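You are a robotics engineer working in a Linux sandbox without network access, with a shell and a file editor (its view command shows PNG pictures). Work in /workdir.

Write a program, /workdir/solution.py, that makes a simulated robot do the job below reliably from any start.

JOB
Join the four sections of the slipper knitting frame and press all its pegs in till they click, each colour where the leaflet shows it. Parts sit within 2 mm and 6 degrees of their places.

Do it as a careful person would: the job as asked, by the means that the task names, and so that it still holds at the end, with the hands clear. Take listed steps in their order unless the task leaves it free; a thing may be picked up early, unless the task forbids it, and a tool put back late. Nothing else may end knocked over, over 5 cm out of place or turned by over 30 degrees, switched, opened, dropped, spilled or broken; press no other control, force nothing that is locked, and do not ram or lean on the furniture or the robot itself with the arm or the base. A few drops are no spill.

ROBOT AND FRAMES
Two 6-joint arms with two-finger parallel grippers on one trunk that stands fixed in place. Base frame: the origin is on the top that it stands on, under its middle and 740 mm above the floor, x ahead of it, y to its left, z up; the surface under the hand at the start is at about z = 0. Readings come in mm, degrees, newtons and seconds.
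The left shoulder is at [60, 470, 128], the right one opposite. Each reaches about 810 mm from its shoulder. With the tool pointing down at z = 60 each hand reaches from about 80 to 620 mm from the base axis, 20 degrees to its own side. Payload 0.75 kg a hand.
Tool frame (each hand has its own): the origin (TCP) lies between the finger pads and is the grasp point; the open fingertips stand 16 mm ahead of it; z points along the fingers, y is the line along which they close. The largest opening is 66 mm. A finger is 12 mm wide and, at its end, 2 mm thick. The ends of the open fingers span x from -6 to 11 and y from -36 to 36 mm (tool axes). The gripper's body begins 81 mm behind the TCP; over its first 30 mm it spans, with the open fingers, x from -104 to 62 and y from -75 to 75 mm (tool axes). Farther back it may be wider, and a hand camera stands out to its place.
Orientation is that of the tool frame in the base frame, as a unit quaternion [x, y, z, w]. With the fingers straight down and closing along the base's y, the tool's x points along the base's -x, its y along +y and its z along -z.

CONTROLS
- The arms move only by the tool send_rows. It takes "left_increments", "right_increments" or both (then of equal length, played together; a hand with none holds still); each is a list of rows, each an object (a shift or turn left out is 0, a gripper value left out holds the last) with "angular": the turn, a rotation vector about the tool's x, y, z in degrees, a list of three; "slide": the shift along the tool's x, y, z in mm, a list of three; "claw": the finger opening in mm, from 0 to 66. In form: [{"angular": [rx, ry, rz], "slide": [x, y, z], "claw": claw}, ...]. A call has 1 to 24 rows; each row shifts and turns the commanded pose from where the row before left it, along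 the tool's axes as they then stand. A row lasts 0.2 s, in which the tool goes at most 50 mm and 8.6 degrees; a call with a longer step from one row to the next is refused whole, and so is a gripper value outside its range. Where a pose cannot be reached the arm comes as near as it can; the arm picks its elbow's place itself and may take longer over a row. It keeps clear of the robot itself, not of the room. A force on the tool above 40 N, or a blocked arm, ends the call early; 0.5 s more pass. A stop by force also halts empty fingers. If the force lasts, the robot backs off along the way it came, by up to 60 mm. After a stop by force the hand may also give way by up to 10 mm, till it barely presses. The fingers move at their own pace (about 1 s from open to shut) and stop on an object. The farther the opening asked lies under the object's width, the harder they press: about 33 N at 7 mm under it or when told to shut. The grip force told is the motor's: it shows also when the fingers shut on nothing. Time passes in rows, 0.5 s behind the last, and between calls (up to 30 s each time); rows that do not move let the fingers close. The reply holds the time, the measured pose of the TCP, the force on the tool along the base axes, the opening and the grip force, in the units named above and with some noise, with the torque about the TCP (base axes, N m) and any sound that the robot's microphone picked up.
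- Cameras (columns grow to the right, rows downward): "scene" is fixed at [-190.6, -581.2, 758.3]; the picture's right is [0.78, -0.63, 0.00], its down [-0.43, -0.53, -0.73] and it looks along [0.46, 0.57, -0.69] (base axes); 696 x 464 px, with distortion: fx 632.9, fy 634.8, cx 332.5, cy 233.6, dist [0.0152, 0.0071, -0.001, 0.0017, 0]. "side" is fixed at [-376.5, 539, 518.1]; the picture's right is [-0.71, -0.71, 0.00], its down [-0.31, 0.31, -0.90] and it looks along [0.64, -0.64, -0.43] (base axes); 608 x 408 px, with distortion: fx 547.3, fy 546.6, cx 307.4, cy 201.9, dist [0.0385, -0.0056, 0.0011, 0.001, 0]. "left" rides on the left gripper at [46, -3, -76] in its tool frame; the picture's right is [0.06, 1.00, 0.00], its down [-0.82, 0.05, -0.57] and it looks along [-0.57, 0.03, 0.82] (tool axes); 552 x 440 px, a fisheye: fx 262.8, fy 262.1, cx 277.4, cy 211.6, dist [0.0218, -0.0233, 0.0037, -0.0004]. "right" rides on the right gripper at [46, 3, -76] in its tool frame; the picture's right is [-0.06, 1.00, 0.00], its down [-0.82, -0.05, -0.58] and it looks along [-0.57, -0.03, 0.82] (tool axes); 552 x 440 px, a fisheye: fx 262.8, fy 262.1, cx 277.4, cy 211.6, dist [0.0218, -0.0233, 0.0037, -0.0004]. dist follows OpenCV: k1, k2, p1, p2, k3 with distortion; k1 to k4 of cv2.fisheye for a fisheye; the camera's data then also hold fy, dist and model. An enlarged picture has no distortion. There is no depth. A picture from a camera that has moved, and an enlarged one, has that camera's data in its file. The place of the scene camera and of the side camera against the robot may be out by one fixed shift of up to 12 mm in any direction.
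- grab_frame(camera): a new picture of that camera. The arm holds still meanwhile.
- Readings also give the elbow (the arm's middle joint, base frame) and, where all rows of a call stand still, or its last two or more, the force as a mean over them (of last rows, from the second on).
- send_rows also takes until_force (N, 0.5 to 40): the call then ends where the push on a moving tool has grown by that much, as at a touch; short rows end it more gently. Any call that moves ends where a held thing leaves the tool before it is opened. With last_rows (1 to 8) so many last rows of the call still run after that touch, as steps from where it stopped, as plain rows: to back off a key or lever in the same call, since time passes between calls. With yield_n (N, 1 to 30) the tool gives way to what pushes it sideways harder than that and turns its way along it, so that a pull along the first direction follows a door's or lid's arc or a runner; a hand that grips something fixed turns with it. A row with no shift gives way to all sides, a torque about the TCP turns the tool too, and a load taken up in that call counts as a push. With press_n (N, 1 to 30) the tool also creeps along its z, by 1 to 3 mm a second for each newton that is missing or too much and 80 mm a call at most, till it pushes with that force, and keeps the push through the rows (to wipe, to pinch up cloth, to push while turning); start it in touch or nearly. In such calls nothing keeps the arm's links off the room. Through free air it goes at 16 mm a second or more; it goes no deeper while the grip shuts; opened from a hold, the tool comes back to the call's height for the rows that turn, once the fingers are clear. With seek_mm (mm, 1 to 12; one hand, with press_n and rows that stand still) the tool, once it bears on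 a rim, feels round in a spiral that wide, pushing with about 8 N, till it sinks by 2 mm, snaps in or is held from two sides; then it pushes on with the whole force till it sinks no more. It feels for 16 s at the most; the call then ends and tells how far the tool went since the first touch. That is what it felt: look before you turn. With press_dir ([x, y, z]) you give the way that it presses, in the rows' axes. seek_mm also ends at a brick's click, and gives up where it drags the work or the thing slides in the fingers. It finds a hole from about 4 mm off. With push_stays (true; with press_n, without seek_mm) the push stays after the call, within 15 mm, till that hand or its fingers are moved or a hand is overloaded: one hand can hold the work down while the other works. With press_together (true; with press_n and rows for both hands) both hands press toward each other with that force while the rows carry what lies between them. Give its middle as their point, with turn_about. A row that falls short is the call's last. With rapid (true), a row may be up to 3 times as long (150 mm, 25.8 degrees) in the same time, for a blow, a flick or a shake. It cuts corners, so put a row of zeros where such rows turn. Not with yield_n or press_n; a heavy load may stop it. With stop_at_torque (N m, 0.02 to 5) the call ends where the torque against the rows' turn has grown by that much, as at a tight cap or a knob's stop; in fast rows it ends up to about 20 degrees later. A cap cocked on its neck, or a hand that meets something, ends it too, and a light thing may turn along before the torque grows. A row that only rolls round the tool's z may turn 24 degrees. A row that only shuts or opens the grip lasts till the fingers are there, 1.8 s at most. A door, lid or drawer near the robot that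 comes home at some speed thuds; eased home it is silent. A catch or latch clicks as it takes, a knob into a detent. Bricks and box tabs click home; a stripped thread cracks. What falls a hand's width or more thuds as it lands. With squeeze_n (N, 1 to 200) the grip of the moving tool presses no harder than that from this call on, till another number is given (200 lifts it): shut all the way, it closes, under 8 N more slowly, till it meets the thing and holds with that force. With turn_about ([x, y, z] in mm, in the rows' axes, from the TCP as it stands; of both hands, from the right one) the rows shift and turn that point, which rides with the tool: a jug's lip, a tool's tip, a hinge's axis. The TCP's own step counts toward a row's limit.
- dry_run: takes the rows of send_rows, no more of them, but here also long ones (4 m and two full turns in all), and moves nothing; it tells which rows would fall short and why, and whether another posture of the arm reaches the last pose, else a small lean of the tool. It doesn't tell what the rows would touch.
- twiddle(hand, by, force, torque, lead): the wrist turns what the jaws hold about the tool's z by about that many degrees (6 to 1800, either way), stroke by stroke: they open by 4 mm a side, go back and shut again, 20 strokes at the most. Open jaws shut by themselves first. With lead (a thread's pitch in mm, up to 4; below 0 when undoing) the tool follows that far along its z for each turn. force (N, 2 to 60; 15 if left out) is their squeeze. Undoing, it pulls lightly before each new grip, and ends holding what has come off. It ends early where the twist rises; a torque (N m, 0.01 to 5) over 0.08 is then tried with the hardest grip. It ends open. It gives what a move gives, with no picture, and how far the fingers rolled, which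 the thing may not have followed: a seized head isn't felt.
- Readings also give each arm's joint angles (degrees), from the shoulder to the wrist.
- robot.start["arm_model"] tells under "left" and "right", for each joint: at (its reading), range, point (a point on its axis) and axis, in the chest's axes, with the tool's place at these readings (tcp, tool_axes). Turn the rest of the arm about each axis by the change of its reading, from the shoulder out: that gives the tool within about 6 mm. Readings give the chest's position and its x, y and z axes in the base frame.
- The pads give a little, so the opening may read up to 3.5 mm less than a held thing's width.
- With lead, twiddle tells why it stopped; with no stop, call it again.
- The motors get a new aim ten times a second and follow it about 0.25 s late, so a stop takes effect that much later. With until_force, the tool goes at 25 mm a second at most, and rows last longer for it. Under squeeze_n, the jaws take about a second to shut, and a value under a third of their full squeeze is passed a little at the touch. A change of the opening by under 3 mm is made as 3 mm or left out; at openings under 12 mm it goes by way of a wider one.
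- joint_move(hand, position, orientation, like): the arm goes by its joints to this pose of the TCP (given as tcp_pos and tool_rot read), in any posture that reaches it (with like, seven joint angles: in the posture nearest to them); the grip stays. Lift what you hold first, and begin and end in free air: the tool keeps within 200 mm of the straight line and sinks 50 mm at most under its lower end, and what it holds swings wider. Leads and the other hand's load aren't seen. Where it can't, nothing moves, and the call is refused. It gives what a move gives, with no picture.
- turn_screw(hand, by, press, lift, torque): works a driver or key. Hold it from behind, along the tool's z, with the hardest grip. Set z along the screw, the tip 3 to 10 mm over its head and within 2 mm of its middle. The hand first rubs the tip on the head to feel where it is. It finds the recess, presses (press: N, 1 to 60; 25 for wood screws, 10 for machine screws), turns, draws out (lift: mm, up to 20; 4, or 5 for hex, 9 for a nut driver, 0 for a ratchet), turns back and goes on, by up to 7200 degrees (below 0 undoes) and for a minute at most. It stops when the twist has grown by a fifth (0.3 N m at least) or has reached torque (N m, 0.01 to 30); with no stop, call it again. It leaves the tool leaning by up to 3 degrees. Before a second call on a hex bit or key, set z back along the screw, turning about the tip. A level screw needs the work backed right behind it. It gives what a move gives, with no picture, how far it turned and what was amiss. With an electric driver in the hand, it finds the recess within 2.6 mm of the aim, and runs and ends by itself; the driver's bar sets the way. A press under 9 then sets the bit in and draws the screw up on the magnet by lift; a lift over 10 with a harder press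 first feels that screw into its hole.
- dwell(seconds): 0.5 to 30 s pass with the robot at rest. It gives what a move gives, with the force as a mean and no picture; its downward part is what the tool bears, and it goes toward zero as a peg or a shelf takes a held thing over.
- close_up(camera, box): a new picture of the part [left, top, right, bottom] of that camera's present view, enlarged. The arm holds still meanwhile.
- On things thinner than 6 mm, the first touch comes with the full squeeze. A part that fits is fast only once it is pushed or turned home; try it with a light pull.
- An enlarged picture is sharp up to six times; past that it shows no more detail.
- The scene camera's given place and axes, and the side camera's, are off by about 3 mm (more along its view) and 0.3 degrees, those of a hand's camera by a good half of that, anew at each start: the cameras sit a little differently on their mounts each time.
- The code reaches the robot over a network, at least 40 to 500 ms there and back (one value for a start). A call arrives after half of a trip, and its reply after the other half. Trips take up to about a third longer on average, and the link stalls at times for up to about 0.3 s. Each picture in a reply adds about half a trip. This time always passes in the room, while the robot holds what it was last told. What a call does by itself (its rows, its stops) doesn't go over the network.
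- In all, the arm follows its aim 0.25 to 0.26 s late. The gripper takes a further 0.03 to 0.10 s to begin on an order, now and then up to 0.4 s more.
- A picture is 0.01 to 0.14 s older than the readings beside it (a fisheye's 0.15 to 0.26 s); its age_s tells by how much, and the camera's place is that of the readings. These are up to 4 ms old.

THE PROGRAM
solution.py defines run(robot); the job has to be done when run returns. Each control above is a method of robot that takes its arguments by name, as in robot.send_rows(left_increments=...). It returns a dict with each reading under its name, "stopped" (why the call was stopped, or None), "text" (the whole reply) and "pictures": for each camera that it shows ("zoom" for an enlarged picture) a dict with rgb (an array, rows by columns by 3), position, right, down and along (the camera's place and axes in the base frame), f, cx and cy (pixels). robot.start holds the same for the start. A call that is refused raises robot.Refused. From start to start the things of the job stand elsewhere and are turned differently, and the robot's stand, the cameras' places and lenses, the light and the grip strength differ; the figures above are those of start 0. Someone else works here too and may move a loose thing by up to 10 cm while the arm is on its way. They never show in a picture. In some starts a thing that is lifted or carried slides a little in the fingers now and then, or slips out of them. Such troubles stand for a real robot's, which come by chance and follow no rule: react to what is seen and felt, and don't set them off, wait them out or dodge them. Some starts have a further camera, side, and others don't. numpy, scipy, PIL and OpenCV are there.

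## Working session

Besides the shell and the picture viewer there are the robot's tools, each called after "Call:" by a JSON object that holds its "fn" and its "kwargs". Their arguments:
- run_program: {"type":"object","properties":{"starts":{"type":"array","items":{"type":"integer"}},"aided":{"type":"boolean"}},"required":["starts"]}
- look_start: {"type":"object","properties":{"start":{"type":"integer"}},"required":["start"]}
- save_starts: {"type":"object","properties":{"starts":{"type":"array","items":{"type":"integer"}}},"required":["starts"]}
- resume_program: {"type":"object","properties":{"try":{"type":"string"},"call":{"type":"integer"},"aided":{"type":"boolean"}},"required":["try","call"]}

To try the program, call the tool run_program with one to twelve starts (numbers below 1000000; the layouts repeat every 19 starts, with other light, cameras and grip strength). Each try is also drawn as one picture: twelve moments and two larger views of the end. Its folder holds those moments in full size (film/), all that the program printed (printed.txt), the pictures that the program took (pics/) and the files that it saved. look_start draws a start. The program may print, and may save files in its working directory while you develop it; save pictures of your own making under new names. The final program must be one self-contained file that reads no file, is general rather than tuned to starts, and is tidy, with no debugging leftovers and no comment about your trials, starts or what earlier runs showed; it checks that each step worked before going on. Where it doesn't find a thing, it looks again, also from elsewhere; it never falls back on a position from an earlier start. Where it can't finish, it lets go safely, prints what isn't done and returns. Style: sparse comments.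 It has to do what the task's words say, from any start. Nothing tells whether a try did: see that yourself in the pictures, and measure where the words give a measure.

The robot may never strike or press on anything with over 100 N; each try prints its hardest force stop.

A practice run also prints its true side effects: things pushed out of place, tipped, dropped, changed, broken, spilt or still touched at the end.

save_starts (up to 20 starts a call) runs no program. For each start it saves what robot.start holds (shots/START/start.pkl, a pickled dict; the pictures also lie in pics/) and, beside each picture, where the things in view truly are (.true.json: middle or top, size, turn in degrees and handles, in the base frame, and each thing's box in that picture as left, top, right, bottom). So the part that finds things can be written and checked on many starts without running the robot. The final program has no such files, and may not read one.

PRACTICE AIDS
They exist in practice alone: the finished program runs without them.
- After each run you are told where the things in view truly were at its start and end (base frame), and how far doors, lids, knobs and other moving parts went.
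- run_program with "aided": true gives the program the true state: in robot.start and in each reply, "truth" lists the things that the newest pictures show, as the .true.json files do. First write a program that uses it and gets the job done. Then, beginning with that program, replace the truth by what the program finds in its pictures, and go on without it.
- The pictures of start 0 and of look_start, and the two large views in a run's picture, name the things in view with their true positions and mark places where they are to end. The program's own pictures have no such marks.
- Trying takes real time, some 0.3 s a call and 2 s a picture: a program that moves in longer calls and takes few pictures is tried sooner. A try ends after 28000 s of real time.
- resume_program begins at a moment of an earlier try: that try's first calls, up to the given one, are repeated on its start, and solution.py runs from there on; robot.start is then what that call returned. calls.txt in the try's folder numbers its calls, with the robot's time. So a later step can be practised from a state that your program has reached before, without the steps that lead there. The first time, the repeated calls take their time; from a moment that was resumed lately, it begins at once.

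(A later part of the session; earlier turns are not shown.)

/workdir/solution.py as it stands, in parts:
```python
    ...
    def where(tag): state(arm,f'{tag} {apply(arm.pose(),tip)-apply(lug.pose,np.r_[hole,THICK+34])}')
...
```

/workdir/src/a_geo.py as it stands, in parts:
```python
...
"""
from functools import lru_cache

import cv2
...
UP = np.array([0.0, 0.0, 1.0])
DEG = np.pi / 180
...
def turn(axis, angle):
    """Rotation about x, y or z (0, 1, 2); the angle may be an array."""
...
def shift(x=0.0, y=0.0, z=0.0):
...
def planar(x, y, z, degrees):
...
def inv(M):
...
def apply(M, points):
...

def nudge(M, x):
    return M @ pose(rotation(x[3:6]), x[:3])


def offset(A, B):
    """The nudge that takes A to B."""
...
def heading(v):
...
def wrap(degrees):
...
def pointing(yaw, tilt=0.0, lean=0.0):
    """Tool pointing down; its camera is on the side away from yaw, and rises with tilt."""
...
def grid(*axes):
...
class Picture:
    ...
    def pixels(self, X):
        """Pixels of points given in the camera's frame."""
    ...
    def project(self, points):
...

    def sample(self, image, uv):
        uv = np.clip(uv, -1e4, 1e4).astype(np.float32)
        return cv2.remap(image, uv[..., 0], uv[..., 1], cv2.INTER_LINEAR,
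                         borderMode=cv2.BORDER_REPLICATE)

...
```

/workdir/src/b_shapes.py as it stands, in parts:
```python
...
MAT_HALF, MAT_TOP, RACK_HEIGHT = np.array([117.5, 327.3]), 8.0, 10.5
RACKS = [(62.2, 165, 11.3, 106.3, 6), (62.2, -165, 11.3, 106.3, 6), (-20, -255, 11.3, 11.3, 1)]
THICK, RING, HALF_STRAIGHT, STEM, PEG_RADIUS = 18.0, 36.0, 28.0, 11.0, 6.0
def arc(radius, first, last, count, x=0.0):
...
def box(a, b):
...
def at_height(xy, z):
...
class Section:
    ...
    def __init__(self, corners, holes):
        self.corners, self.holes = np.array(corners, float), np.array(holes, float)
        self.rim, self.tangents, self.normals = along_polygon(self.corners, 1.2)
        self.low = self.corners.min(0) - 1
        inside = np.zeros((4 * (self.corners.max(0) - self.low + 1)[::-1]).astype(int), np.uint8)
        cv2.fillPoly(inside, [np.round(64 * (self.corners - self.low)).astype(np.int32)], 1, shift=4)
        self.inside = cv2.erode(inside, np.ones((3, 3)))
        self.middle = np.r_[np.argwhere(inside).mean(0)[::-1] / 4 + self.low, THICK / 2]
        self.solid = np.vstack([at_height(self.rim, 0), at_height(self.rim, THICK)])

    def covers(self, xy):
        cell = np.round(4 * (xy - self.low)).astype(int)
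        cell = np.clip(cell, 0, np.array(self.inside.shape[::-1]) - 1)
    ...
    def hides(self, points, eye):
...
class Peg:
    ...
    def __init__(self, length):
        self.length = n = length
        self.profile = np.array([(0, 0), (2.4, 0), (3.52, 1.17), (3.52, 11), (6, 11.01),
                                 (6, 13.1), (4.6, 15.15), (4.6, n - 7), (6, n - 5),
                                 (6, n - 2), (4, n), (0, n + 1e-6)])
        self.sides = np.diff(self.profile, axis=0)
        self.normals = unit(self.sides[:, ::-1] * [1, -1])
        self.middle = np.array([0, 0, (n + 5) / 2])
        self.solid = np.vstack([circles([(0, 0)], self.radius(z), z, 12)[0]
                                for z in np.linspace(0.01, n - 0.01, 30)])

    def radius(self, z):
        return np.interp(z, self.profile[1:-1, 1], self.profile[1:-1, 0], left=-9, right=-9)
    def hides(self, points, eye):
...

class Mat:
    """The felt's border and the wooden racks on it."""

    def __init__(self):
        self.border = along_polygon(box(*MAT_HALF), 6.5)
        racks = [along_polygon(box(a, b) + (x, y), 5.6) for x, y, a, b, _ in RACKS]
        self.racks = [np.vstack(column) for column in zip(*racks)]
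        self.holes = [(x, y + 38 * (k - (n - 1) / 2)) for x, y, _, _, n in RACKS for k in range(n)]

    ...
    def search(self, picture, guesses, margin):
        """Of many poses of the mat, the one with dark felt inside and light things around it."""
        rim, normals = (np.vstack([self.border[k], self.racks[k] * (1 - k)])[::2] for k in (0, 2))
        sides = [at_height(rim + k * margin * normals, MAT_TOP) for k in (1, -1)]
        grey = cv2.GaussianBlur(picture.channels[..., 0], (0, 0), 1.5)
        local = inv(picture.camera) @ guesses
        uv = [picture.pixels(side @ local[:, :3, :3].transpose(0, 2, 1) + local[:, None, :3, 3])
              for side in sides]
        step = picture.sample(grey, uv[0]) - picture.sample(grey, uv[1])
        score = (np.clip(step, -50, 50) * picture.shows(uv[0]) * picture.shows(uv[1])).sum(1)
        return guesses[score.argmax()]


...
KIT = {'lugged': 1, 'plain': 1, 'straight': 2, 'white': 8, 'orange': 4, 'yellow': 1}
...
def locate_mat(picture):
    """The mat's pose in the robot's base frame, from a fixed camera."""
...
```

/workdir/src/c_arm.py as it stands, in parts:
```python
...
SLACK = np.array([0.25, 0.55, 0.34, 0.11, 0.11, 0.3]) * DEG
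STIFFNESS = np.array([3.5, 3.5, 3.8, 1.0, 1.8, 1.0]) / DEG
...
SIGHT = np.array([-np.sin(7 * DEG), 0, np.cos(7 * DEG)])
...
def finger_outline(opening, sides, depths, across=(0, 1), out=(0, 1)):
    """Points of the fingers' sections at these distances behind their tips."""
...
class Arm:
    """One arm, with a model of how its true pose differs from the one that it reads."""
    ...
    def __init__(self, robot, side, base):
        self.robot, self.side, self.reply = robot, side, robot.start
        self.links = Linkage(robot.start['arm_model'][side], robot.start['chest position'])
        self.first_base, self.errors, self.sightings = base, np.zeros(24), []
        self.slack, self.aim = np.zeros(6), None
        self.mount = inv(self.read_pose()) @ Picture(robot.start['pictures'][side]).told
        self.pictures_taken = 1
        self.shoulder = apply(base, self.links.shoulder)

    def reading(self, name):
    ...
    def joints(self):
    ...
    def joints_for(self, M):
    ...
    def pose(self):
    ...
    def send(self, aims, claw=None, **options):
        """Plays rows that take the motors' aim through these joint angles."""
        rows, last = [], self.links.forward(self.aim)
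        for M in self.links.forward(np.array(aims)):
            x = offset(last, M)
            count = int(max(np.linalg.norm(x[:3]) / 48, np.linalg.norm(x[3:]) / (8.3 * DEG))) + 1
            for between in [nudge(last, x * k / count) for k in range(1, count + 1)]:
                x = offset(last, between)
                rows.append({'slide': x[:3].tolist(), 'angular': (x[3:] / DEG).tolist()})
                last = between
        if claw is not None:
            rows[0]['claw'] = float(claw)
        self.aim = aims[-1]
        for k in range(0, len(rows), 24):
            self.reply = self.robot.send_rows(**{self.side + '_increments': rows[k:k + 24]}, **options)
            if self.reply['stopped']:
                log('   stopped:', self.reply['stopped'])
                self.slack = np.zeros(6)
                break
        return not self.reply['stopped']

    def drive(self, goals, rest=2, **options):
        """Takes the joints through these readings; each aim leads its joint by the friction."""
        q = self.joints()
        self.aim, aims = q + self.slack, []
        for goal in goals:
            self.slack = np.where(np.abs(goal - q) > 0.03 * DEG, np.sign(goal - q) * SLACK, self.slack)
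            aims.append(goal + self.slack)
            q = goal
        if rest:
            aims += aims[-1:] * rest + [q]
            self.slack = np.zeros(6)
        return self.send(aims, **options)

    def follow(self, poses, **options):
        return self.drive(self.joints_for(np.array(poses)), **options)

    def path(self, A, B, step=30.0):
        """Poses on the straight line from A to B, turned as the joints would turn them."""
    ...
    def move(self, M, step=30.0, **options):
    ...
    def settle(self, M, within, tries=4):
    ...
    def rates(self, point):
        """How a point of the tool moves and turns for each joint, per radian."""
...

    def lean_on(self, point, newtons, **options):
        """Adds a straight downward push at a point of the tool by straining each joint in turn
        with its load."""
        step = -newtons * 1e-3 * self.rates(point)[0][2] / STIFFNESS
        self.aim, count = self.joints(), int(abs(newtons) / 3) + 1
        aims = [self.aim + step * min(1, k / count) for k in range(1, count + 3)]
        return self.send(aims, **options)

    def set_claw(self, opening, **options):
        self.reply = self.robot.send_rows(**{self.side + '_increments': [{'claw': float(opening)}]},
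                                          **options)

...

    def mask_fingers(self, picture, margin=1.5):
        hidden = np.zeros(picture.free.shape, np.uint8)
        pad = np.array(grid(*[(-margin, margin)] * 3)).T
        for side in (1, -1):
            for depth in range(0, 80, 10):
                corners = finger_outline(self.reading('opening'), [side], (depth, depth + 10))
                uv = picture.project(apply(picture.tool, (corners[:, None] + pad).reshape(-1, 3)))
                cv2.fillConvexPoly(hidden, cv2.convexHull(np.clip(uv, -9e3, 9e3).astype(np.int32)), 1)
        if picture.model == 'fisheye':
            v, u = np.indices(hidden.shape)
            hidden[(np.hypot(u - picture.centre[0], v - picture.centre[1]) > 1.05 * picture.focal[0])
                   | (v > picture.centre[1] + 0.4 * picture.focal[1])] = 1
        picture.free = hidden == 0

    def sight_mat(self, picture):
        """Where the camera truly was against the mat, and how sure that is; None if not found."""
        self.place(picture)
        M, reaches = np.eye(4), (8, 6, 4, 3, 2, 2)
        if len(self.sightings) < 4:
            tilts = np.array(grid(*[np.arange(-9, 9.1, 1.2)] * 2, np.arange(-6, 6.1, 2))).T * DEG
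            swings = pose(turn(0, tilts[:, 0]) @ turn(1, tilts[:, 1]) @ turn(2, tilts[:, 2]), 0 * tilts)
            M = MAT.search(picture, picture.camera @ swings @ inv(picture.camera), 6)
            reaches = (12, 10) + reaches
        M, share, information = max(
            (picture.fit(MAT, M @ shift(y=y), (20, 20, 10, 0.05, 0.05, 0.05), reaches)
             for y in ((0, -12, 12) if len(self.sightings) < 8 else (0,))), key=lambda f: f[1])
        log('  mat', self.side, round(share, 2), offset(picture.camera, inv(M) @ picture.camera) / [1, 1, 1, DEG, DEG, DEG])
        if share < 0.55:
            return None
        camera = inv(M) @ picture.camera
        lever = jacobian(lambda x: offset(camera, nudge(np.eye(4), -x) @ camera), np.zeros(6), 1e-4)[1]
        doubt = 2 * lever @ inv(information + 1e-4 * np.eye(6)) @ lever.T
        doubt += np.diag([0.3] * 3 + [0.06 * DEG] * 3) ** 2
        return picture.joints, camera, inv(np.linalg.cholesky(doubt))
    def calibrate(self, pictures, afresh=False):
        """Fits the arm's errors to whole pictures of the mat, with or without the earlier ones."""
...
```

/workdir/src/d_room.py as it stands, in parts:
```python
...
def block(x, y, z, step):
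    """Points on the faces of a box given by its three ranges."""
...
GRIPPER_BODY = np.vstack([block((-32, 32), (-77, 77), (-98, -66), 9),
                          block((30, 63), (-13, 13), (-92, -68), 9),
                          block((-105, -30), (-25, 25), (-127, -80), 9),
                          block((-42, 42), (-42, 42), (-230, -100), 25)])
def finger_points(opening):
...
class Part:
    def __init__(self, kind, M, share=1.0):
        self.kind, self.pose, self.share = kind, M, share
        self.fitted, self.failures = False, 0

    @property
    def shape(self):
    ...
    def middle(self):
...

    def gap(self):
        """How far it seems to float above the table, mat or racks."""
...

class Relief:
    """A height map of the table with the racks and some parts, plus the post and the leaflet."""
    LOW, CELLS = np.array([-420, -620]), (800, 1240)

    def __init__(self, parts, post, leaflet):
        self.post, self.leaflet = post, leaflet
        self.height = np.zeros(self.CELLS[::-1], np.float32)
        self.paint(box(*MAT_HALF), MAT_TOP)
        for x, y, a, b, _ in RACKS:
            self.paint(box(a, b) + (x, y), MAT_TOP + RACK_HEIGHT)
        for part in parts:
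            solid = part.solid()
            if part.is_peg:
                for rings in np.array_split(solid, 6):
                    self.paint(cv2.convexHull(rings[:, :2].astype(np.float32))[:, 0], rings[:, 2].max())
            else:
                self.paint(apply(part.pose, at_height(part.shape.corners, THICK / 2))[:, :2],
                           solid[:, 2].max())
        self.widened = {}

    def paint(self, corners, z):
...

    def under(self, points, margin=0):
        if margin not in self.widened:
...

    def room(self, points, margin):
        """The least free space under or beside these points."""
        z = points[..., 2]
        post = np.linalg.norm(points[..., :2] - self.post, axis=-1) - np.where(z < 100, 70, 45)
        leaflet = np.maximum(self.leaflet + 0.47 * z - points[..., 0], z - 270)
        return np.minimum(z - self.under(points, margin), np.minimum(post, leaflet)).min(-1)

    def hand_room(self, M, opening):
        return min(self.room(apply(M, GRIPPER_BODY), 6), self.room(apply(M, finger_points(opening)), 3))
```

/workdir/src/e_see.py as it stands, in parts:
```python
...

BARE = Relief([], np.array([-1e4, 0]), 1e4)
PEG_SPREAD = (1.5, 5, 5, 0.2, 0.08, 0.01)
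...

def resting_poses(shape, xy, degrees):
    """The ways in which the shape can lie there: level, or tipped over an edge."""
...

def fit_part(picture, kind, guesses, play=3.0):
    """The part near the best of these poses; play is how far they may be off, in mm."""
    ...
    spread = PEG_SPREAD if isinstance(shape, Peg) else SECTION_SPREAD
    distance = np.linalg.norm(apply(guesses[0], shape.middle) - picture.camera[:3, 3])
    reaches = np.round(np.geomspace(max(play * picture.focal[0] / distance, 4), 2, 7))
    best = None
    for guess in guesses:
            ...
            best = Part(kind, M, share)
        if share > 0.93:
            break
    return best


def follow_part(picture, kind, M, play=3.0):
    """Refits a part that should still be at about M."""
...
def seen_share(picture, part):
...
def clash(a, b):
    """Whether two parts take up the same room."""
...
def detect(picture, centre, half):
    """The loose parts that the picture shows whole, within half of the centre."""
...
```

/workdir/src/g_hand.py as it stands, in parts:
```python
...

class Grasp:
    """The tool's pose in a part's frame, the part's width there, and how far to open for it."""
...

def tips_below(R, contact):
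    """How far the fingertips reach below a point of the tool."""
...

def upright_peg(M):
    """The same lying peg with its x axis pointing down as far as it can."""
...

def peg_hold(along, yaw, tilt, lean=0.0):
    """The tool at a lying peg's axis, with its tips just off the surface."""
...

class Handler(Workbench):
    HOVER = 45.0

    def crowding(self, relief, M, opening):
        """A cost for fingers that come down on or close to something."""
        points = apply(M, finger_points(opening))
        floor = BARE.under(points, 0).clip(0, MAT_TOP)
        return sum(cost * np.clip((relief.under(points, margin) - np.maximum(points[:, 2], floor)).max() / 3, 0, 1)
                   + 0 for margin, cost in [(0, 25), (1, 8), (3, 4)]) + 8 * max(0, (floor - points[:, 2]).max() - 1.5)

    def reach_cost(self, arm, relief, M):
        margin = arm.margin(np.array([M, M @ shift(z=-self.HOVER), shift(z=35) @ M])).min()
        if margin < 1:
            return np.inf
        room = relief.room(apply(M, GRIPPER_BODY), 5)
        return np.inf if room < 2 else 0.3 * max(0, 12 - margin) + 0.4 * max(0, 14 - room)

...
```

View /workdir/v/a.png

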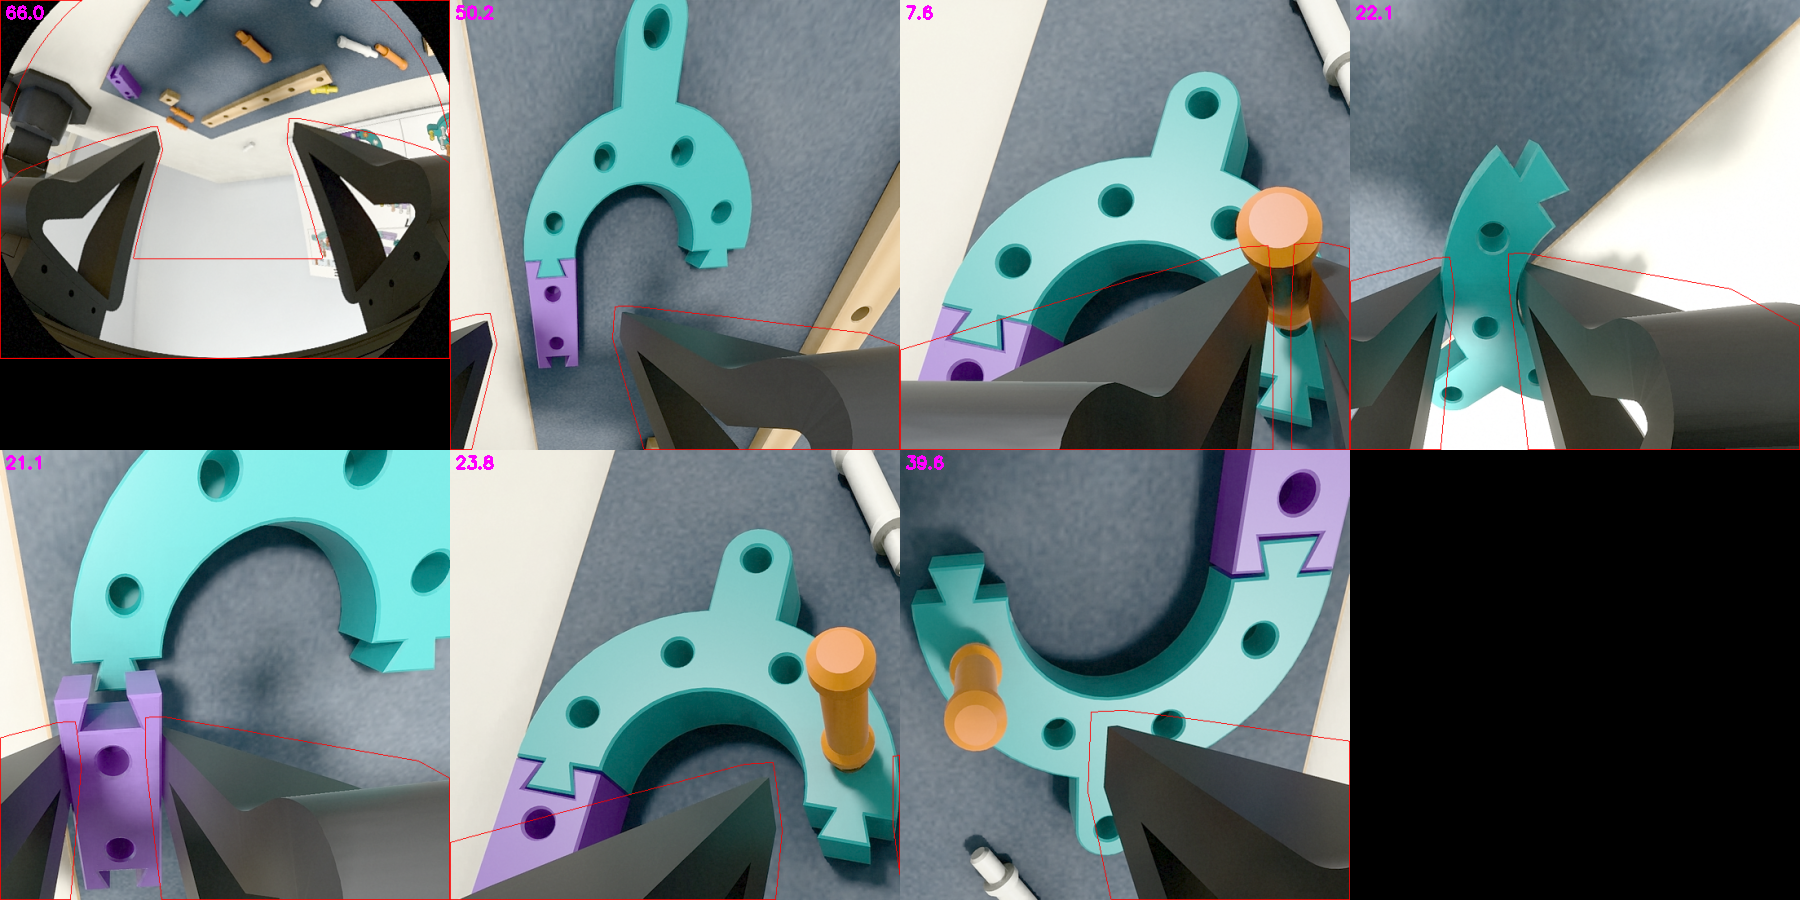

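```bash
cd /workdir && cp -r src ck/src_before_job && python - <<'E'
def sub(f,a,b):
    s=open(f).read(); assert s.count(a)==1,(f,a,s.count(a)); open(f,'w').write(s.replace(a,b))
def between(f,a,b,new):
    s=open(f).read(); i=s.index(a); j=s.index(b,i) if b else len(s); open(f,'w').write(s[:i]+new+s[j:])
f='src/a_geo.py'
sub(f,"from functools import lru_cache\n","from copy import copy\nfrom functools import lru_cache\nfrom itertools import product\n")
sub(f,"    def sample(self, image, uv):",'''    def hide(self, solids, margin):
        """Leaves out what lies behind these convex clouds of points."""
        hidden, pad = np.uint8(~self.free), np.array(grid(*[(-margin, margin)] * 3)).T
        for solid in solids:
            uv = self.project((solid[:, None] + pad).reshape(-1, 3))
            cv2.fillConvexPoly(hidden, cv2.convexHull(np.clip(uv, -9e3, 9e3).astype(np.int32)), 1)
        self.free = hidden == 0

    def behind(self, parts):
        picture = copy(self)
        picture.hide([piece for part in parts for piece in part.pieces()], 0.8)
        return picture

    def sample(self, image, uv):''')
sub(f,'''def nudge(M, x):''','''def apply_all(poses, points):
    return points @ poses[:, :3, :3].transpose(0, 2, 1) + poses[:, None, :3, 3]


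def nudge(M, x):''')
f='src/b_shapes.py'
sub(f,'''        uv = [picture.pixels(side @ local[:, :3, :3].transpose(0, 2, 1) + local[:, None, :3, 3])
              for side in sides]''','''        uv = [picture.pixels(apply_all(local, side)) for side in sides]''')
sub(f,'''        self.solid = np.vstack([at_height(self.rim, 0), at_height(self.rim, THICK)])
''','''        self.solid = np.vstack([at_height(self.rim, 0), at_height(self.rim, THICK)])
        self.pieces = [self.solid[np.linalg.norm(self.solid[:, :2] - hole, axis=1) < 24]
                       for hole in self.holes]
''')
sub(f,'''                                for z in np.linspace(0.01, n - 0.01, 30)])
''','''                                for z in np.linspace(0.01, n - 0.01, 30)])
        self.pieces = [self.solid[k:k + 72] for k in range(0, 360, 60)]
''')
sub(f,"class Mat:",'''class Joined:
    """Some of the sections of a frame, with the edges left out that the others touch or hide."""

    def __init__(self, members, frame, M):
        self.places = {part: inv(M) @ part.pose for part in frame}
        self.members = members

    def contour(self, eye):
        found = []
        for part in self.members:
            M = self.places[part]
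            points, tangents, weights = part.shape.contour(apply(inv(M), eye))
            points, tangents = apply(M, points), tangents @ M[:3, :3].T
            for other, N in self.places.items():
                if other is not part:
                    beside = apply(inv(N), points + 2.5 * np.cross(tangents, UP))
                    weights = weights * ~(other.shape.covers(beside[:, :2])
                                          | other.shape.hides(apply(inv(N), points), apply(inv(N), eye)))
            found.append((points, tangents, weights))
        return [np.concatenate(column) for column in zip(*found)]


class Mat:''')
f='src/c_arm.py'
sub(f,"        self.slack, self.aim = np.zeros(6), None\n","        self.aim, self.strained = self.joints(), False\n")
between(f,"        self.aim = aims[-1]\n","    def follow(",'''        self.aim = aims[-1]
        for k in range(0, len(rows), 24):
            self.reply = self.robot.send_rows(**{self.side + '_increments': rows[k:k + 24]}, **options)
            if self.reply['stopped']:
                log('   stopped:', self.reply['stopped'])
                self.aim = self.joints()
                return False
        return True

    def drive(self, goals, rest=2, **options):
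        """Takes the joints through these readings; each aim leads its joint by the friction."""
        q, lead, aims = self.joints(), np.zeros(6), []
        if not self.strained:
            self.aim = (self.aim + q) / 2
        self.strained = False
        for goal in goals:
            lead = np.where(np.abs(goal - q) > 0.03 * DEG, np.sign(goal - q) * SLACK, lead)
            aims.append(goal + lead)
            q = goal
        return self.send(aims + aims[-1:] * rest + [q], **options)

''')
between(f,"    def lean_on(","    def set_claw(",'''    def lean_on(self, point, newtons):
        """Adds a straight downward push at a point of the tool, straining each joint by its load."""
        step = -newtons * 1e-3 * self.rates(point)[0][2] / STIFFNESS
        count, self.strained = int(newtons / 3) + 1, True
        return self.send([self.aim + step * min(1, k / count) for k in range(1, count + 3)])

''')
between(f,"    def mask_fingers(","    def sight_mat(",'''    def mask_fingers(self, picture):
        picture.hide([apply(picture.tool, finger_outline(self.reading('opening'), [side], (d, d + 10)))
                      for side in (1, -1) for d in range(0, 80, 10)], 1.3)
        if picture.model == 'fisheye':
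            v, u = np.indices(picture.free.shape) - picture.centre[::-1, None, None]
            picture.free &= (np.hypot(u, v) < 1.05 * picture.focal[0]) & (v < 0.4 * picture.focal[1])

''')
f='src/d_room.py'
sub(f,"        self.fitted, self.failures = False, 0\n","        self.fitted, self.failures = False, 0\n        self.held = self.width = None\n")
sub(f,"    def gap(self):",'''    def pieces(self):
        return [apply(self.pose, piece) for piece in self.shape.pieces]

    def gap(self):''')
between(f,"class Relief:","    def under(",'''class Relief:
    """A height map of the table with the racks and some parts, plus posts and the leaflet."""
    LOW, CELLS = np.array([-420, -620]), (800, 1240)

    def __init__(self, parts=(), posts=(), leaflet=1e4, blocks=()):
        self.posts, self.leaflet, self.widened = posts, leaflet, {}
        blocks = [*blocks, (box(*MAT_HALF), MAT_TOP)]
        blocks += [(box(a, b) + (x, y), MAT_TOP + RACK_HEIGHT) for x, y, a, b, _ in RACKS]
        for part in parts:
            if part.is_peg:
                blocks += [(cv2.convexHull(np.float32(piece[:, :2]))[:, 0], piece[:, 2].max())
                           for piece in part.pieces()]
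            else:
                blocks.append((apply(part.pose, at_height(part.shape.corners, THICK / 2))[:, :2],
                               part.solid()[:, 2].max()))
        self.height = np.zeros(self.CELLS[::-1], np.float32)
        for corners, z in sorted(blocks, key=lambda block: block[1]):
            cv2.fillPoly(self.height, [np.int32(np.round(16 * (corners - self.LOW)))], float(z), shift=4)

''')
between(f,"    def room(","    def hand_room(",'''    def room(self, points, margin):
        """The least free space under or beside these points."""
        z = points[..., 2]
        free = np.minimum(z - self.under(points, margin),
                          np.maximum(self.leaflet + 0.47 * z - points[..., 0], z - 270))
        for (x, y), radius, top in self.posts:
            beside = np.hypot(points[..., 0] - x, points[..., 1] - y) - radius
            free = np.minimum(free, np.maximum(beside, z - top))
        return free.min(-1)

''')
f='src/e_see.py'
sub(f,"BARE = Relief([], np.array([-1e4, 0]), 1e4)","BARE = Relief()")
sub(f,'''def fit_part(picture, kind, guesses, play=3.0):''','''def narrowing(picture, point, play):
    """Edge search ranges in pixels, from play mm at this point down to the finest."""
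    distance = np.linalg.norm(point - picture.camera[:3, 3])
    return np.round(np.geomspace(max(play * picture.focal[0] / distance, 4), 2, 7))


def fit_part(picture, kind, guesses, play=3.0):''')
sub(f,'''    distance = np.linalg.norm(apply(guesses[0], shape.middle) - picture.camera[:3, 3])
    reaches = np.round(np.geomspace(max(play * picture.focal[0] / distance, 4), 2, 7))
''','''    reaches = narrowing(picture, apply(guesses[0], shape.middle), play)
''')
E
cat > src/f_job.py <<'E'


# ---------------------------------------------------------------- looking about and travelling

LEAFLET = 165.0
TILE = 95.0


class Setback(Exception):
    """A step did not work out and has to be tried afresh."""


def square(point, half):
    return at_height(box(half, half), 0) + point


def around(points, margin):
    return np.vstack([points + margin * k * e for e in np.eye(3) for k in (1, -1)])


class Workbench:
    """The two arms and what is known of the parts."""

    def __init__(self, robot):
        self.robot, self.parts = robot, []
        views = [Picture(robot.start['pictures'][name]) for name in ('scene', 'side')
                 if name in robot.start['pictures']]
        base = inv(max((locate_mat(view) for view in views), key=lambda found: found[1])[0])
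        self.arms = [Arm(robot, side, base) for side in ('left', 'right')]
        self.posts = [(base[:2, 3], 70, 100), (base[:2, 3], 45, 1000)]
        self.posts += [(arm.shoulder[:2], 105, 75) for arm in self.arms]

    def relief(self, without=(), blocks=()):
        reach = max([LEAFLET] + [part.solid()[:, 0].max() + 8 for part in without])
        return Relief([p for p in self.parts if p not in without], self.posts, reach, blocks)

    def loose(self, kind=None):
        return [p for p in self.parts if not p.fitted and kind in (None, p.kind)]

    def missing(self, kind):
        return KIT[kind] - sum(p.kind == kind for p in self.parts)

    def other(self, arm):
        return self.arms[arm is self.arms[0]]

    def travel(self, arm, goal, load=None, claw=None, rest=2):
        """Goes to a pose through free air, with or without a part in the hand."""
        relief, start = self.relief(), arm.pose()
        body = [GRIPPER_BODY, finger_points(max(arm.reading('opening'), claw or 0))]
        body = np.vstack(body + ([apply(load.held, load.shape.solid[::3])] if load else []))

        def room(poses):
            poses = np.array(poses)
            return np.minimum(relief.room(apply_all(poses, body), 12), 20 + 5 * arm.margin(poses))

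        def route(lift, aside):
            height = max(start[2, 3], goal[2, 3]) + lift
            A, B = (shift(z=height - M[2, 3]) @ M if lift else M for M in (start, goal))
            across = arm.path(A, B)
            bow = aside * np.sin(np.pi * np.arange(1, len(across) + 1) / len(across))
            across = [shift(x=b) @ M for b, M in zip(bow, across)]
            return across, (arm.path(start, A) + across + arm.path(B, goal) if lift else across)

        near = np.linalg.norm(offset(start, goal) * [1, 1, 1, 100, 100, 100]) < 50
        needed = min(14, room([start, goal]).min() - 2) if near else 14
        best = None
        for lift, aside in [(0, 0), (1, 0), (15, 0), (30, 0), (50, 0), (20, -50), (20, 50), (80, 0),
                            (80, -90), (80, 90), (140, 0), (140, -90), (140, 90)]:
            across, poses = route(lift, aside)
            free = room(across).min()
            if best is None or free > best[0] + 3:
                best = free, poses
            if free >= needed:
                best = free, poses
                break
        else:
            log('   tight route', best[0], needed)
        if not arm.follow(best[1], rest=rest, claw=claw):
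            raise Setback('the arm was stopped on its way')

    def park(self, arm):
        place = arm.shoulder * [1, 1, 0] + [210, 0, 230]
        if np.linalg.norm(arm.pose()[:3, 3] - place) > 40:
            self.travel(arm, pose(pointing(0), place), rest=0)

    def viewpoint(self, arm, point, distance, like=None):
        """A free tool pose that sees the point from above, or at about the yaw and tilt in like."""
        yaw, tilt, lean = grid(np.arange(-180, 180, 15), np.arange(-45, 46, 7.5), np.arange(-30, 31, 10))
        R = pointing(yaw, tilt, lean)
        sight = R @ SIGHT
        poses = pose(R, point - distance * sight - R @ arm.mount[:3, 3])
        margin = arm.margin(poses)
        cost = np.arccos(-sight[:, 2]) / DEG + 0.5 * np.maximum(0, 15 - margin)
        if like is None:
            cost += 0.04 * np.abs(arm.joints_for(poses) - arm.joints()).max(1) / DEG
        else:
            cost = 0.2 * cost + 0.5 * np.abs(wrap(yaw - like[0])) + np.abs(tilt - like[1])
        relief = self.relief()
        for k in np.argsort(cost):
            if margin[k] > 3 and relief.hand_room(poses[k], 66) > 20:
                return poses[k]
        return None

    def go_and_see(self, arm, point, distance, like=None):
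        M = self.viewpoint(arm, point, distance, like)
        if M is not None:
            self.park(self.other(arm))
            self.travel(arm, M, claw=66)
        return M is not None

    def tiles(self, arm):
        spots = [np.array([x, y, MAT_TOP]) for y in np.arange(-375, 376, 150) for x in (-105, 20, 145)]
        mine = [s for s in spots if np.linalg.norm(s - arm.shoulder)
                <= np.linalg.norm(s - self.other(arm).shoulder)]
        return sorted(mine, key=lambda s: (-np.linalg.norm(s[1] - arm.shoulder[1]),
                                           s[0] * (-1) ** round(s[1] / 150 - 0.5)))

    def survey(self, arm):
        """Calibrates the arm against the mat while it photographs its side of the table."""
        side = np.sign(arm.shoulder[1])
        wholes, pictures = [], []
        for y, yaw, tilt, distance in [(150, 0, 7, 320), (210, 50, 30, 300), (120, -60, 25, 280),
                                       (170, -90, -35, 260), (150, 90, -35, 260), (100, 90, 45, 240),
                                       (230, -130, 7, 220), (230, 130, 7, 220)]:
            if self.go_and_see(arm, np.array([0, side * y, MAT_TOP]), distance, (side * (yaw - 45), tilt)):
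                wholes.append(arm.picture())
                arm.calibrate(wholes[-1:])
        for spot in self.tiles(arm):
            if self.go_and_see(arm, spot, 290):
                wholes.append(arm.picture())
                arm.calibrate(wholes[-1:])
                pictures.append((arm.picture(square(spot, TILE)), spot))
        arm.calibrate(wholes, afresh=True)
        log('calibrated', arm.side, arm.errors / np.r_[1, 1, 1, [DEG] * 15, 1, 1, 1, [DEG] * 3], arm.misfit)
        for picture, spot in pictures:
            arm.place(picture)
            self.note(picture, spot)

    def note(self, picture, centre):
        """Brings the list of loose parts up to date with a picture."""
        picture = picture.behind([p for p in self.parts if p.fitted])
        found = detect(picture, centre, TILE + 15)
        for old in self.loose():
            if (seen_share(picture, old) > 0.95 and not any(clash(new, old) for new in found)
                    and follow_part(picture, old.kind, old.pose).share < 0.5):
                log('   gone', old.kind, old.middle)
                self.parts.remove(old)
        for new in found:
            rivals = [old for old in self.parts if clash(new, old)]
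            if all(new.share > old.share - 0.1 and not old.fitted for old in rivals):
                new.failures = max([0] + [old.failures for old in rivals])
                self.parts = [p for p in self.parts if p not in rivals] + [new]

    def look(self, point, distance=270, like=None):
        point = np.r_[point[:2], MAT_TOP]
        for arm in sorted(self.arms, key=lambda arm: np.linalg.norm(point - arm.shoulder)
                          + 0.3 * np.linalg.norm(point - arm.pose()[:3, 3])):
            if self.go_and_see(arm, point, distance, like):
                self.note(arm.picture(square(point, TILE)), point)
                return

    def seek(self, kind, point):
        """Looks for a part that has gone from this point, in widening rings round it."""
        log('seek', kind, point)
        for step in [(0, 0)] + arc(105, 0, 300, 6) + arc(220, 0, 320, 9):
            if self.missing(kind) <= 0:
                return
            spot = point[:2] + step
            if -260 < spot[0] < 220 and abs(spot[1]) < 480:
                self.look(spot)

    def search_everywhere(self, kind, attempt):
        """Goes over the whole table again, from other angles each time."""
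        for arm in self.arms:
            for spot in self.tiles(arm):
                if self.loose(kind):
                    return
                self.look(spot + [30, 60, 0] * np.array([(-1) ** attempt, attempt % 3 - 1, 0]), 250,
                          (heading(spot - arm.shoulder) + 70 * (attempt % 3 - 1), 7 - 15 * (attempt % 2)))
E
python - <<'E'
s=open('/workdir/src/g_hand.py').read()
i=s.index("class Handler(Workbench):")
s=s[:i]+'''def crowding(relief, M, opening):
    """A cost for fingers that come down on or close to something."""
    points = apply(M, finger_points(opening))
    floor = BARE.under(points).clip(0, MAT_TOP)
    height = np.maximum(points[:, 2], floor)
    return 8 * max(0, (floor - points[:, 2]).max() - 1.5) + sum(
        cost * np.clip((relief.under(points, margin) - height).max() / 3, 0, 1)
        for margin, cost in [(0, 25), (1, 8), (3, 4)])


def reach_costs(arm, relief, poses):
    """Costs for tool poses near the joints' limits or near something; infinite beyond them."""
    margin = np.min([arm.margin(M) for M in (poses, poses @ shift(z=-HOVER), shift(z=35) @ poses)], 0)
    room = np.zeros(len(poses))
    room[margin > 1] = relief.room(apply_all(poses[margin > 1], GRIPPER_BODY), 5)
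    return np.where(room > 2, 0.3 * np.maximum(0, 12 - margin) + 0.4 * np.maximum(0, 14 - room), np.inf)


class Handler(Workbench):
    load = None

    def best_grasp(self, arm, part, ways, goals=None, goal_costs=0):
        """The cheapest of these ways to take the part such that it can be put at one of the goals."""
        relief, best = self.relief(without=[part]), None
        ways = list(ways)
        costs = np.array([way[2] for way in ways], float)
        costs += np.random.default_rng(part.failures).uniform(0, 4 * part.failures, len(ways))
        costs += reach_costs(arm, relief, part.pose @ np.array([way[0] for way in ways]))
        for k in np.argsort(costs):
            (local, width, _), cost, goal = ways[k], costs[k], None
            if cost >= (best.cost if best else np.inf):
                break
            if goals is not None:
                extra = goal_costs + reach_costs(arm, relief, goals @ local)
                cost, goal = cost + extra.min(), goals[extra.argmin()]
            for spare, aside, tight in [(14, 0, 0), (9, 0, 1.5), (9, -2, 4), (9, 2, 4), (5, 0, 5),
                                        (6, -2.5, 9), (6, 2.5, 9)]:
                if cost + tight < (best.cost if best else np.inf):
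                    grasp = Grasp(arm, part, local, width, width + spare, aside, goal)
                    grasp.cost = cost + tight + crowding(relief, grasp.tool(), grasp.opening)
                    if best is None or grasp.cost < best.cost:
                        best = grasp
        return best

    def refit(self, arm, part):
        """Looks closely at a loose part from where the hand is; finds it anew if it has gone."""
        picture = arm.picture(around(part.solid(), 8))
        found = follow_part(picture, part.kind, part.pose)
        log('  refit', part.kind, round(found.share, 2), found.middle, found.middle - part.middle)
        if found.share < 0.6 or found.gap() < -4:
            self.parts.remove(part)
            self.seek(part.kind, part.middle)
            raise Setback(f'the {part.kind} part was not where it had been')
        part.pose = found.pose

    def check_load(self, arm, picture=None):
        """Measures how the part sits in the fingers."""
        part = self.load
        if arm.reading('opening') < 3:
            raise Setback(f'the {part.kind} part is not in the fingers')
        picture = picture or arm.picture(around(apply(arm.pose() @ part.held, part.shape.solid), 6))
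        found = follow_part(picture, part.kind, picture.tool @ part.held)
        if found.share < 0.75:
            pads = shift(3.8, 0, 10)
            slid = [picture.tool @ pads @ pose(turn(1, a * DEG), [x, 0, z]) @ inv(pads) @ part.held
                    for a, x, z in product((0, -12, 12, -25, 25), (0, -5, 5), (0, 5))]
            found = max(found, fit_part(picture, part.kind, slid), key=lambda p: p.share)
        log('  in hand', part.kind, round(found.share, 2), offset(inv(part.held), inv(found.pose) @ picture.tool) / [1, 1, 1, DEG, DEG, DEG])
        if found.share < 0.55:
            raise Setback(f'the {part.kind} part sits badly in the fingers')
        part.pose, part.held = found.pose, inv(picture.tool) @ found.pose

    def take(self, grasp):
        arm, part = grasp.arm, grasp.part
        log('take', part.kind, part.middle, arm.side, 'cost', round(grasp.cost, 1), grasp.opening, grasp.aside)
        part.failures += 1
        self.park(self.other(arm))
        for _ in range(3):
            planned = grasp.tool()
            self.travel(arm, planned @ shift(z=-HOVER), claw=min(66, grasp.width + 22))
            self.refit(arm, part)
            if np.linalg.norm(offset(planned, grasp.tool()) * [1, 1, 1, 40, 40, 40]) < 10:
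                break
        M = grasp.tool()
        above = shift(z=13 if part.is_peg else 18) @ M
        arm.move(above, claw=grasp.opening)
        arm.settle(above, 1.3, 3)
        arm.move(M, step=5)
        arm.settle(M, 1.3, 2)
        log('  at grasp', arm.pose()[:3, 3] - M[:3, 3], arm.reading('contact_force'))
        if arm.pose()[2, 3] > M[2, 3] + 3.5:
            raise Setback('the fingers came down on something')
        arm.set_claw(0)
        part.held, part.width = inv(arm.pose()) @ part.pose, grasp.width
        part.held[1, 3] = inv(grasp.local)[1, 3]
        self.parts.remove(part)
        self.load = part
        arm.move(shift(z=30) @ arm.pose(), step=10, rest=1)
        log('  opening', arm.reading('opening'), arm.reading('gripper_force'))
        self.check_load(arm)

    def let_go(self, arm, back):
        """Opens the fingers a little and draws them out along this shift."""
        part, self.load = self.load, None
        part.pose, part.failures = arm.pose() @ part.held, 0
        self.parts.append(part)
        arm.set_claw(part.width + 7)
        arm.move(shift(*back) @ arm.pose(), step=8, rest=0)

    def put(self, arm, goal):
        part = self.load
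        self.travel(arm, shift(z=30) @ goal @ inv(part.held), load=part)
        self.check_load(arm)
        if part.is_peg:
            goal = goal @ planar(0, 0, 0, heading((inv(goal) @ part.pose)[:, 0]))
        M = goal @ inv(part.held)
        if arm.margin(M) < 0 or self.relief().room(apply(M, GRIPPER_BODY), 3) < 0:
            M = shift(*(apply(goal, part.shape.middle) - part.middle)) @ arm.pose()
        lowest = apply(M @ part.held, part.shape.solid)[:, 2].min()
        M = shift(z=BARE.under(goal[:3, 3]) - lowest) @ M
        arm.move(shift(z=6) @ M, step=12)
        arm.move(shift(z=-0.5) @ M, step=3)
        log('  down', arm.pose()[:3, 3] - M[:3, 3], arm.reading('contact_force'))
        self.let_go(arm, 22 * UP)
        part.pose = shift(z=apply(goal, part.shape.middle)[2] - part.middle[2]) @ part.pose
        arm.move(M @ shift(z=-HOVER), claw=min(66, part.width + 22))
        self.refit(arm, part)
'''
a=s.index("class Grasp:");b=s.index("def tips_below")
s=s[:a]+'''HOVER = 45.0


class Grasp:
    """The tool's pose in a part's frame, the part's width there, and how far to open for it."""

    def __init__(self, arm, part, local, width, opening, aside, goal):
        self.arm, self.part, self.local, self.goal = arm, part, local, goal
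        self.width, self.opening, self.aside, self.cost = width, opening, aside, 0.0

    def tool(self):
        return self.part.pose @ self.local @ shift(y=self.aside)


'''+s[b:]
a=s.index("def upright_peg");b=s.index("def peg_hold")
up=s[a:b];s=s[:a]+s[b:]
open('/workdir/src/g_hand.py','w').write(s)
e=open('/workdir/src/e_see.py').read()
e=e.replace("def resting_poses(",up+"def resting_poses(")
e=e.replace('''        if share > 0.93:
            break
    return best
''','''        if share > 0.93:
            break
    if best.is_peg and best.pose[2, 2] < 0.7:
        best.pose = upright_peg(best.pose)
    return best
''')
open('/workdir/src/e_see.py','w').write(e)
E
```

```text
(no output)
```

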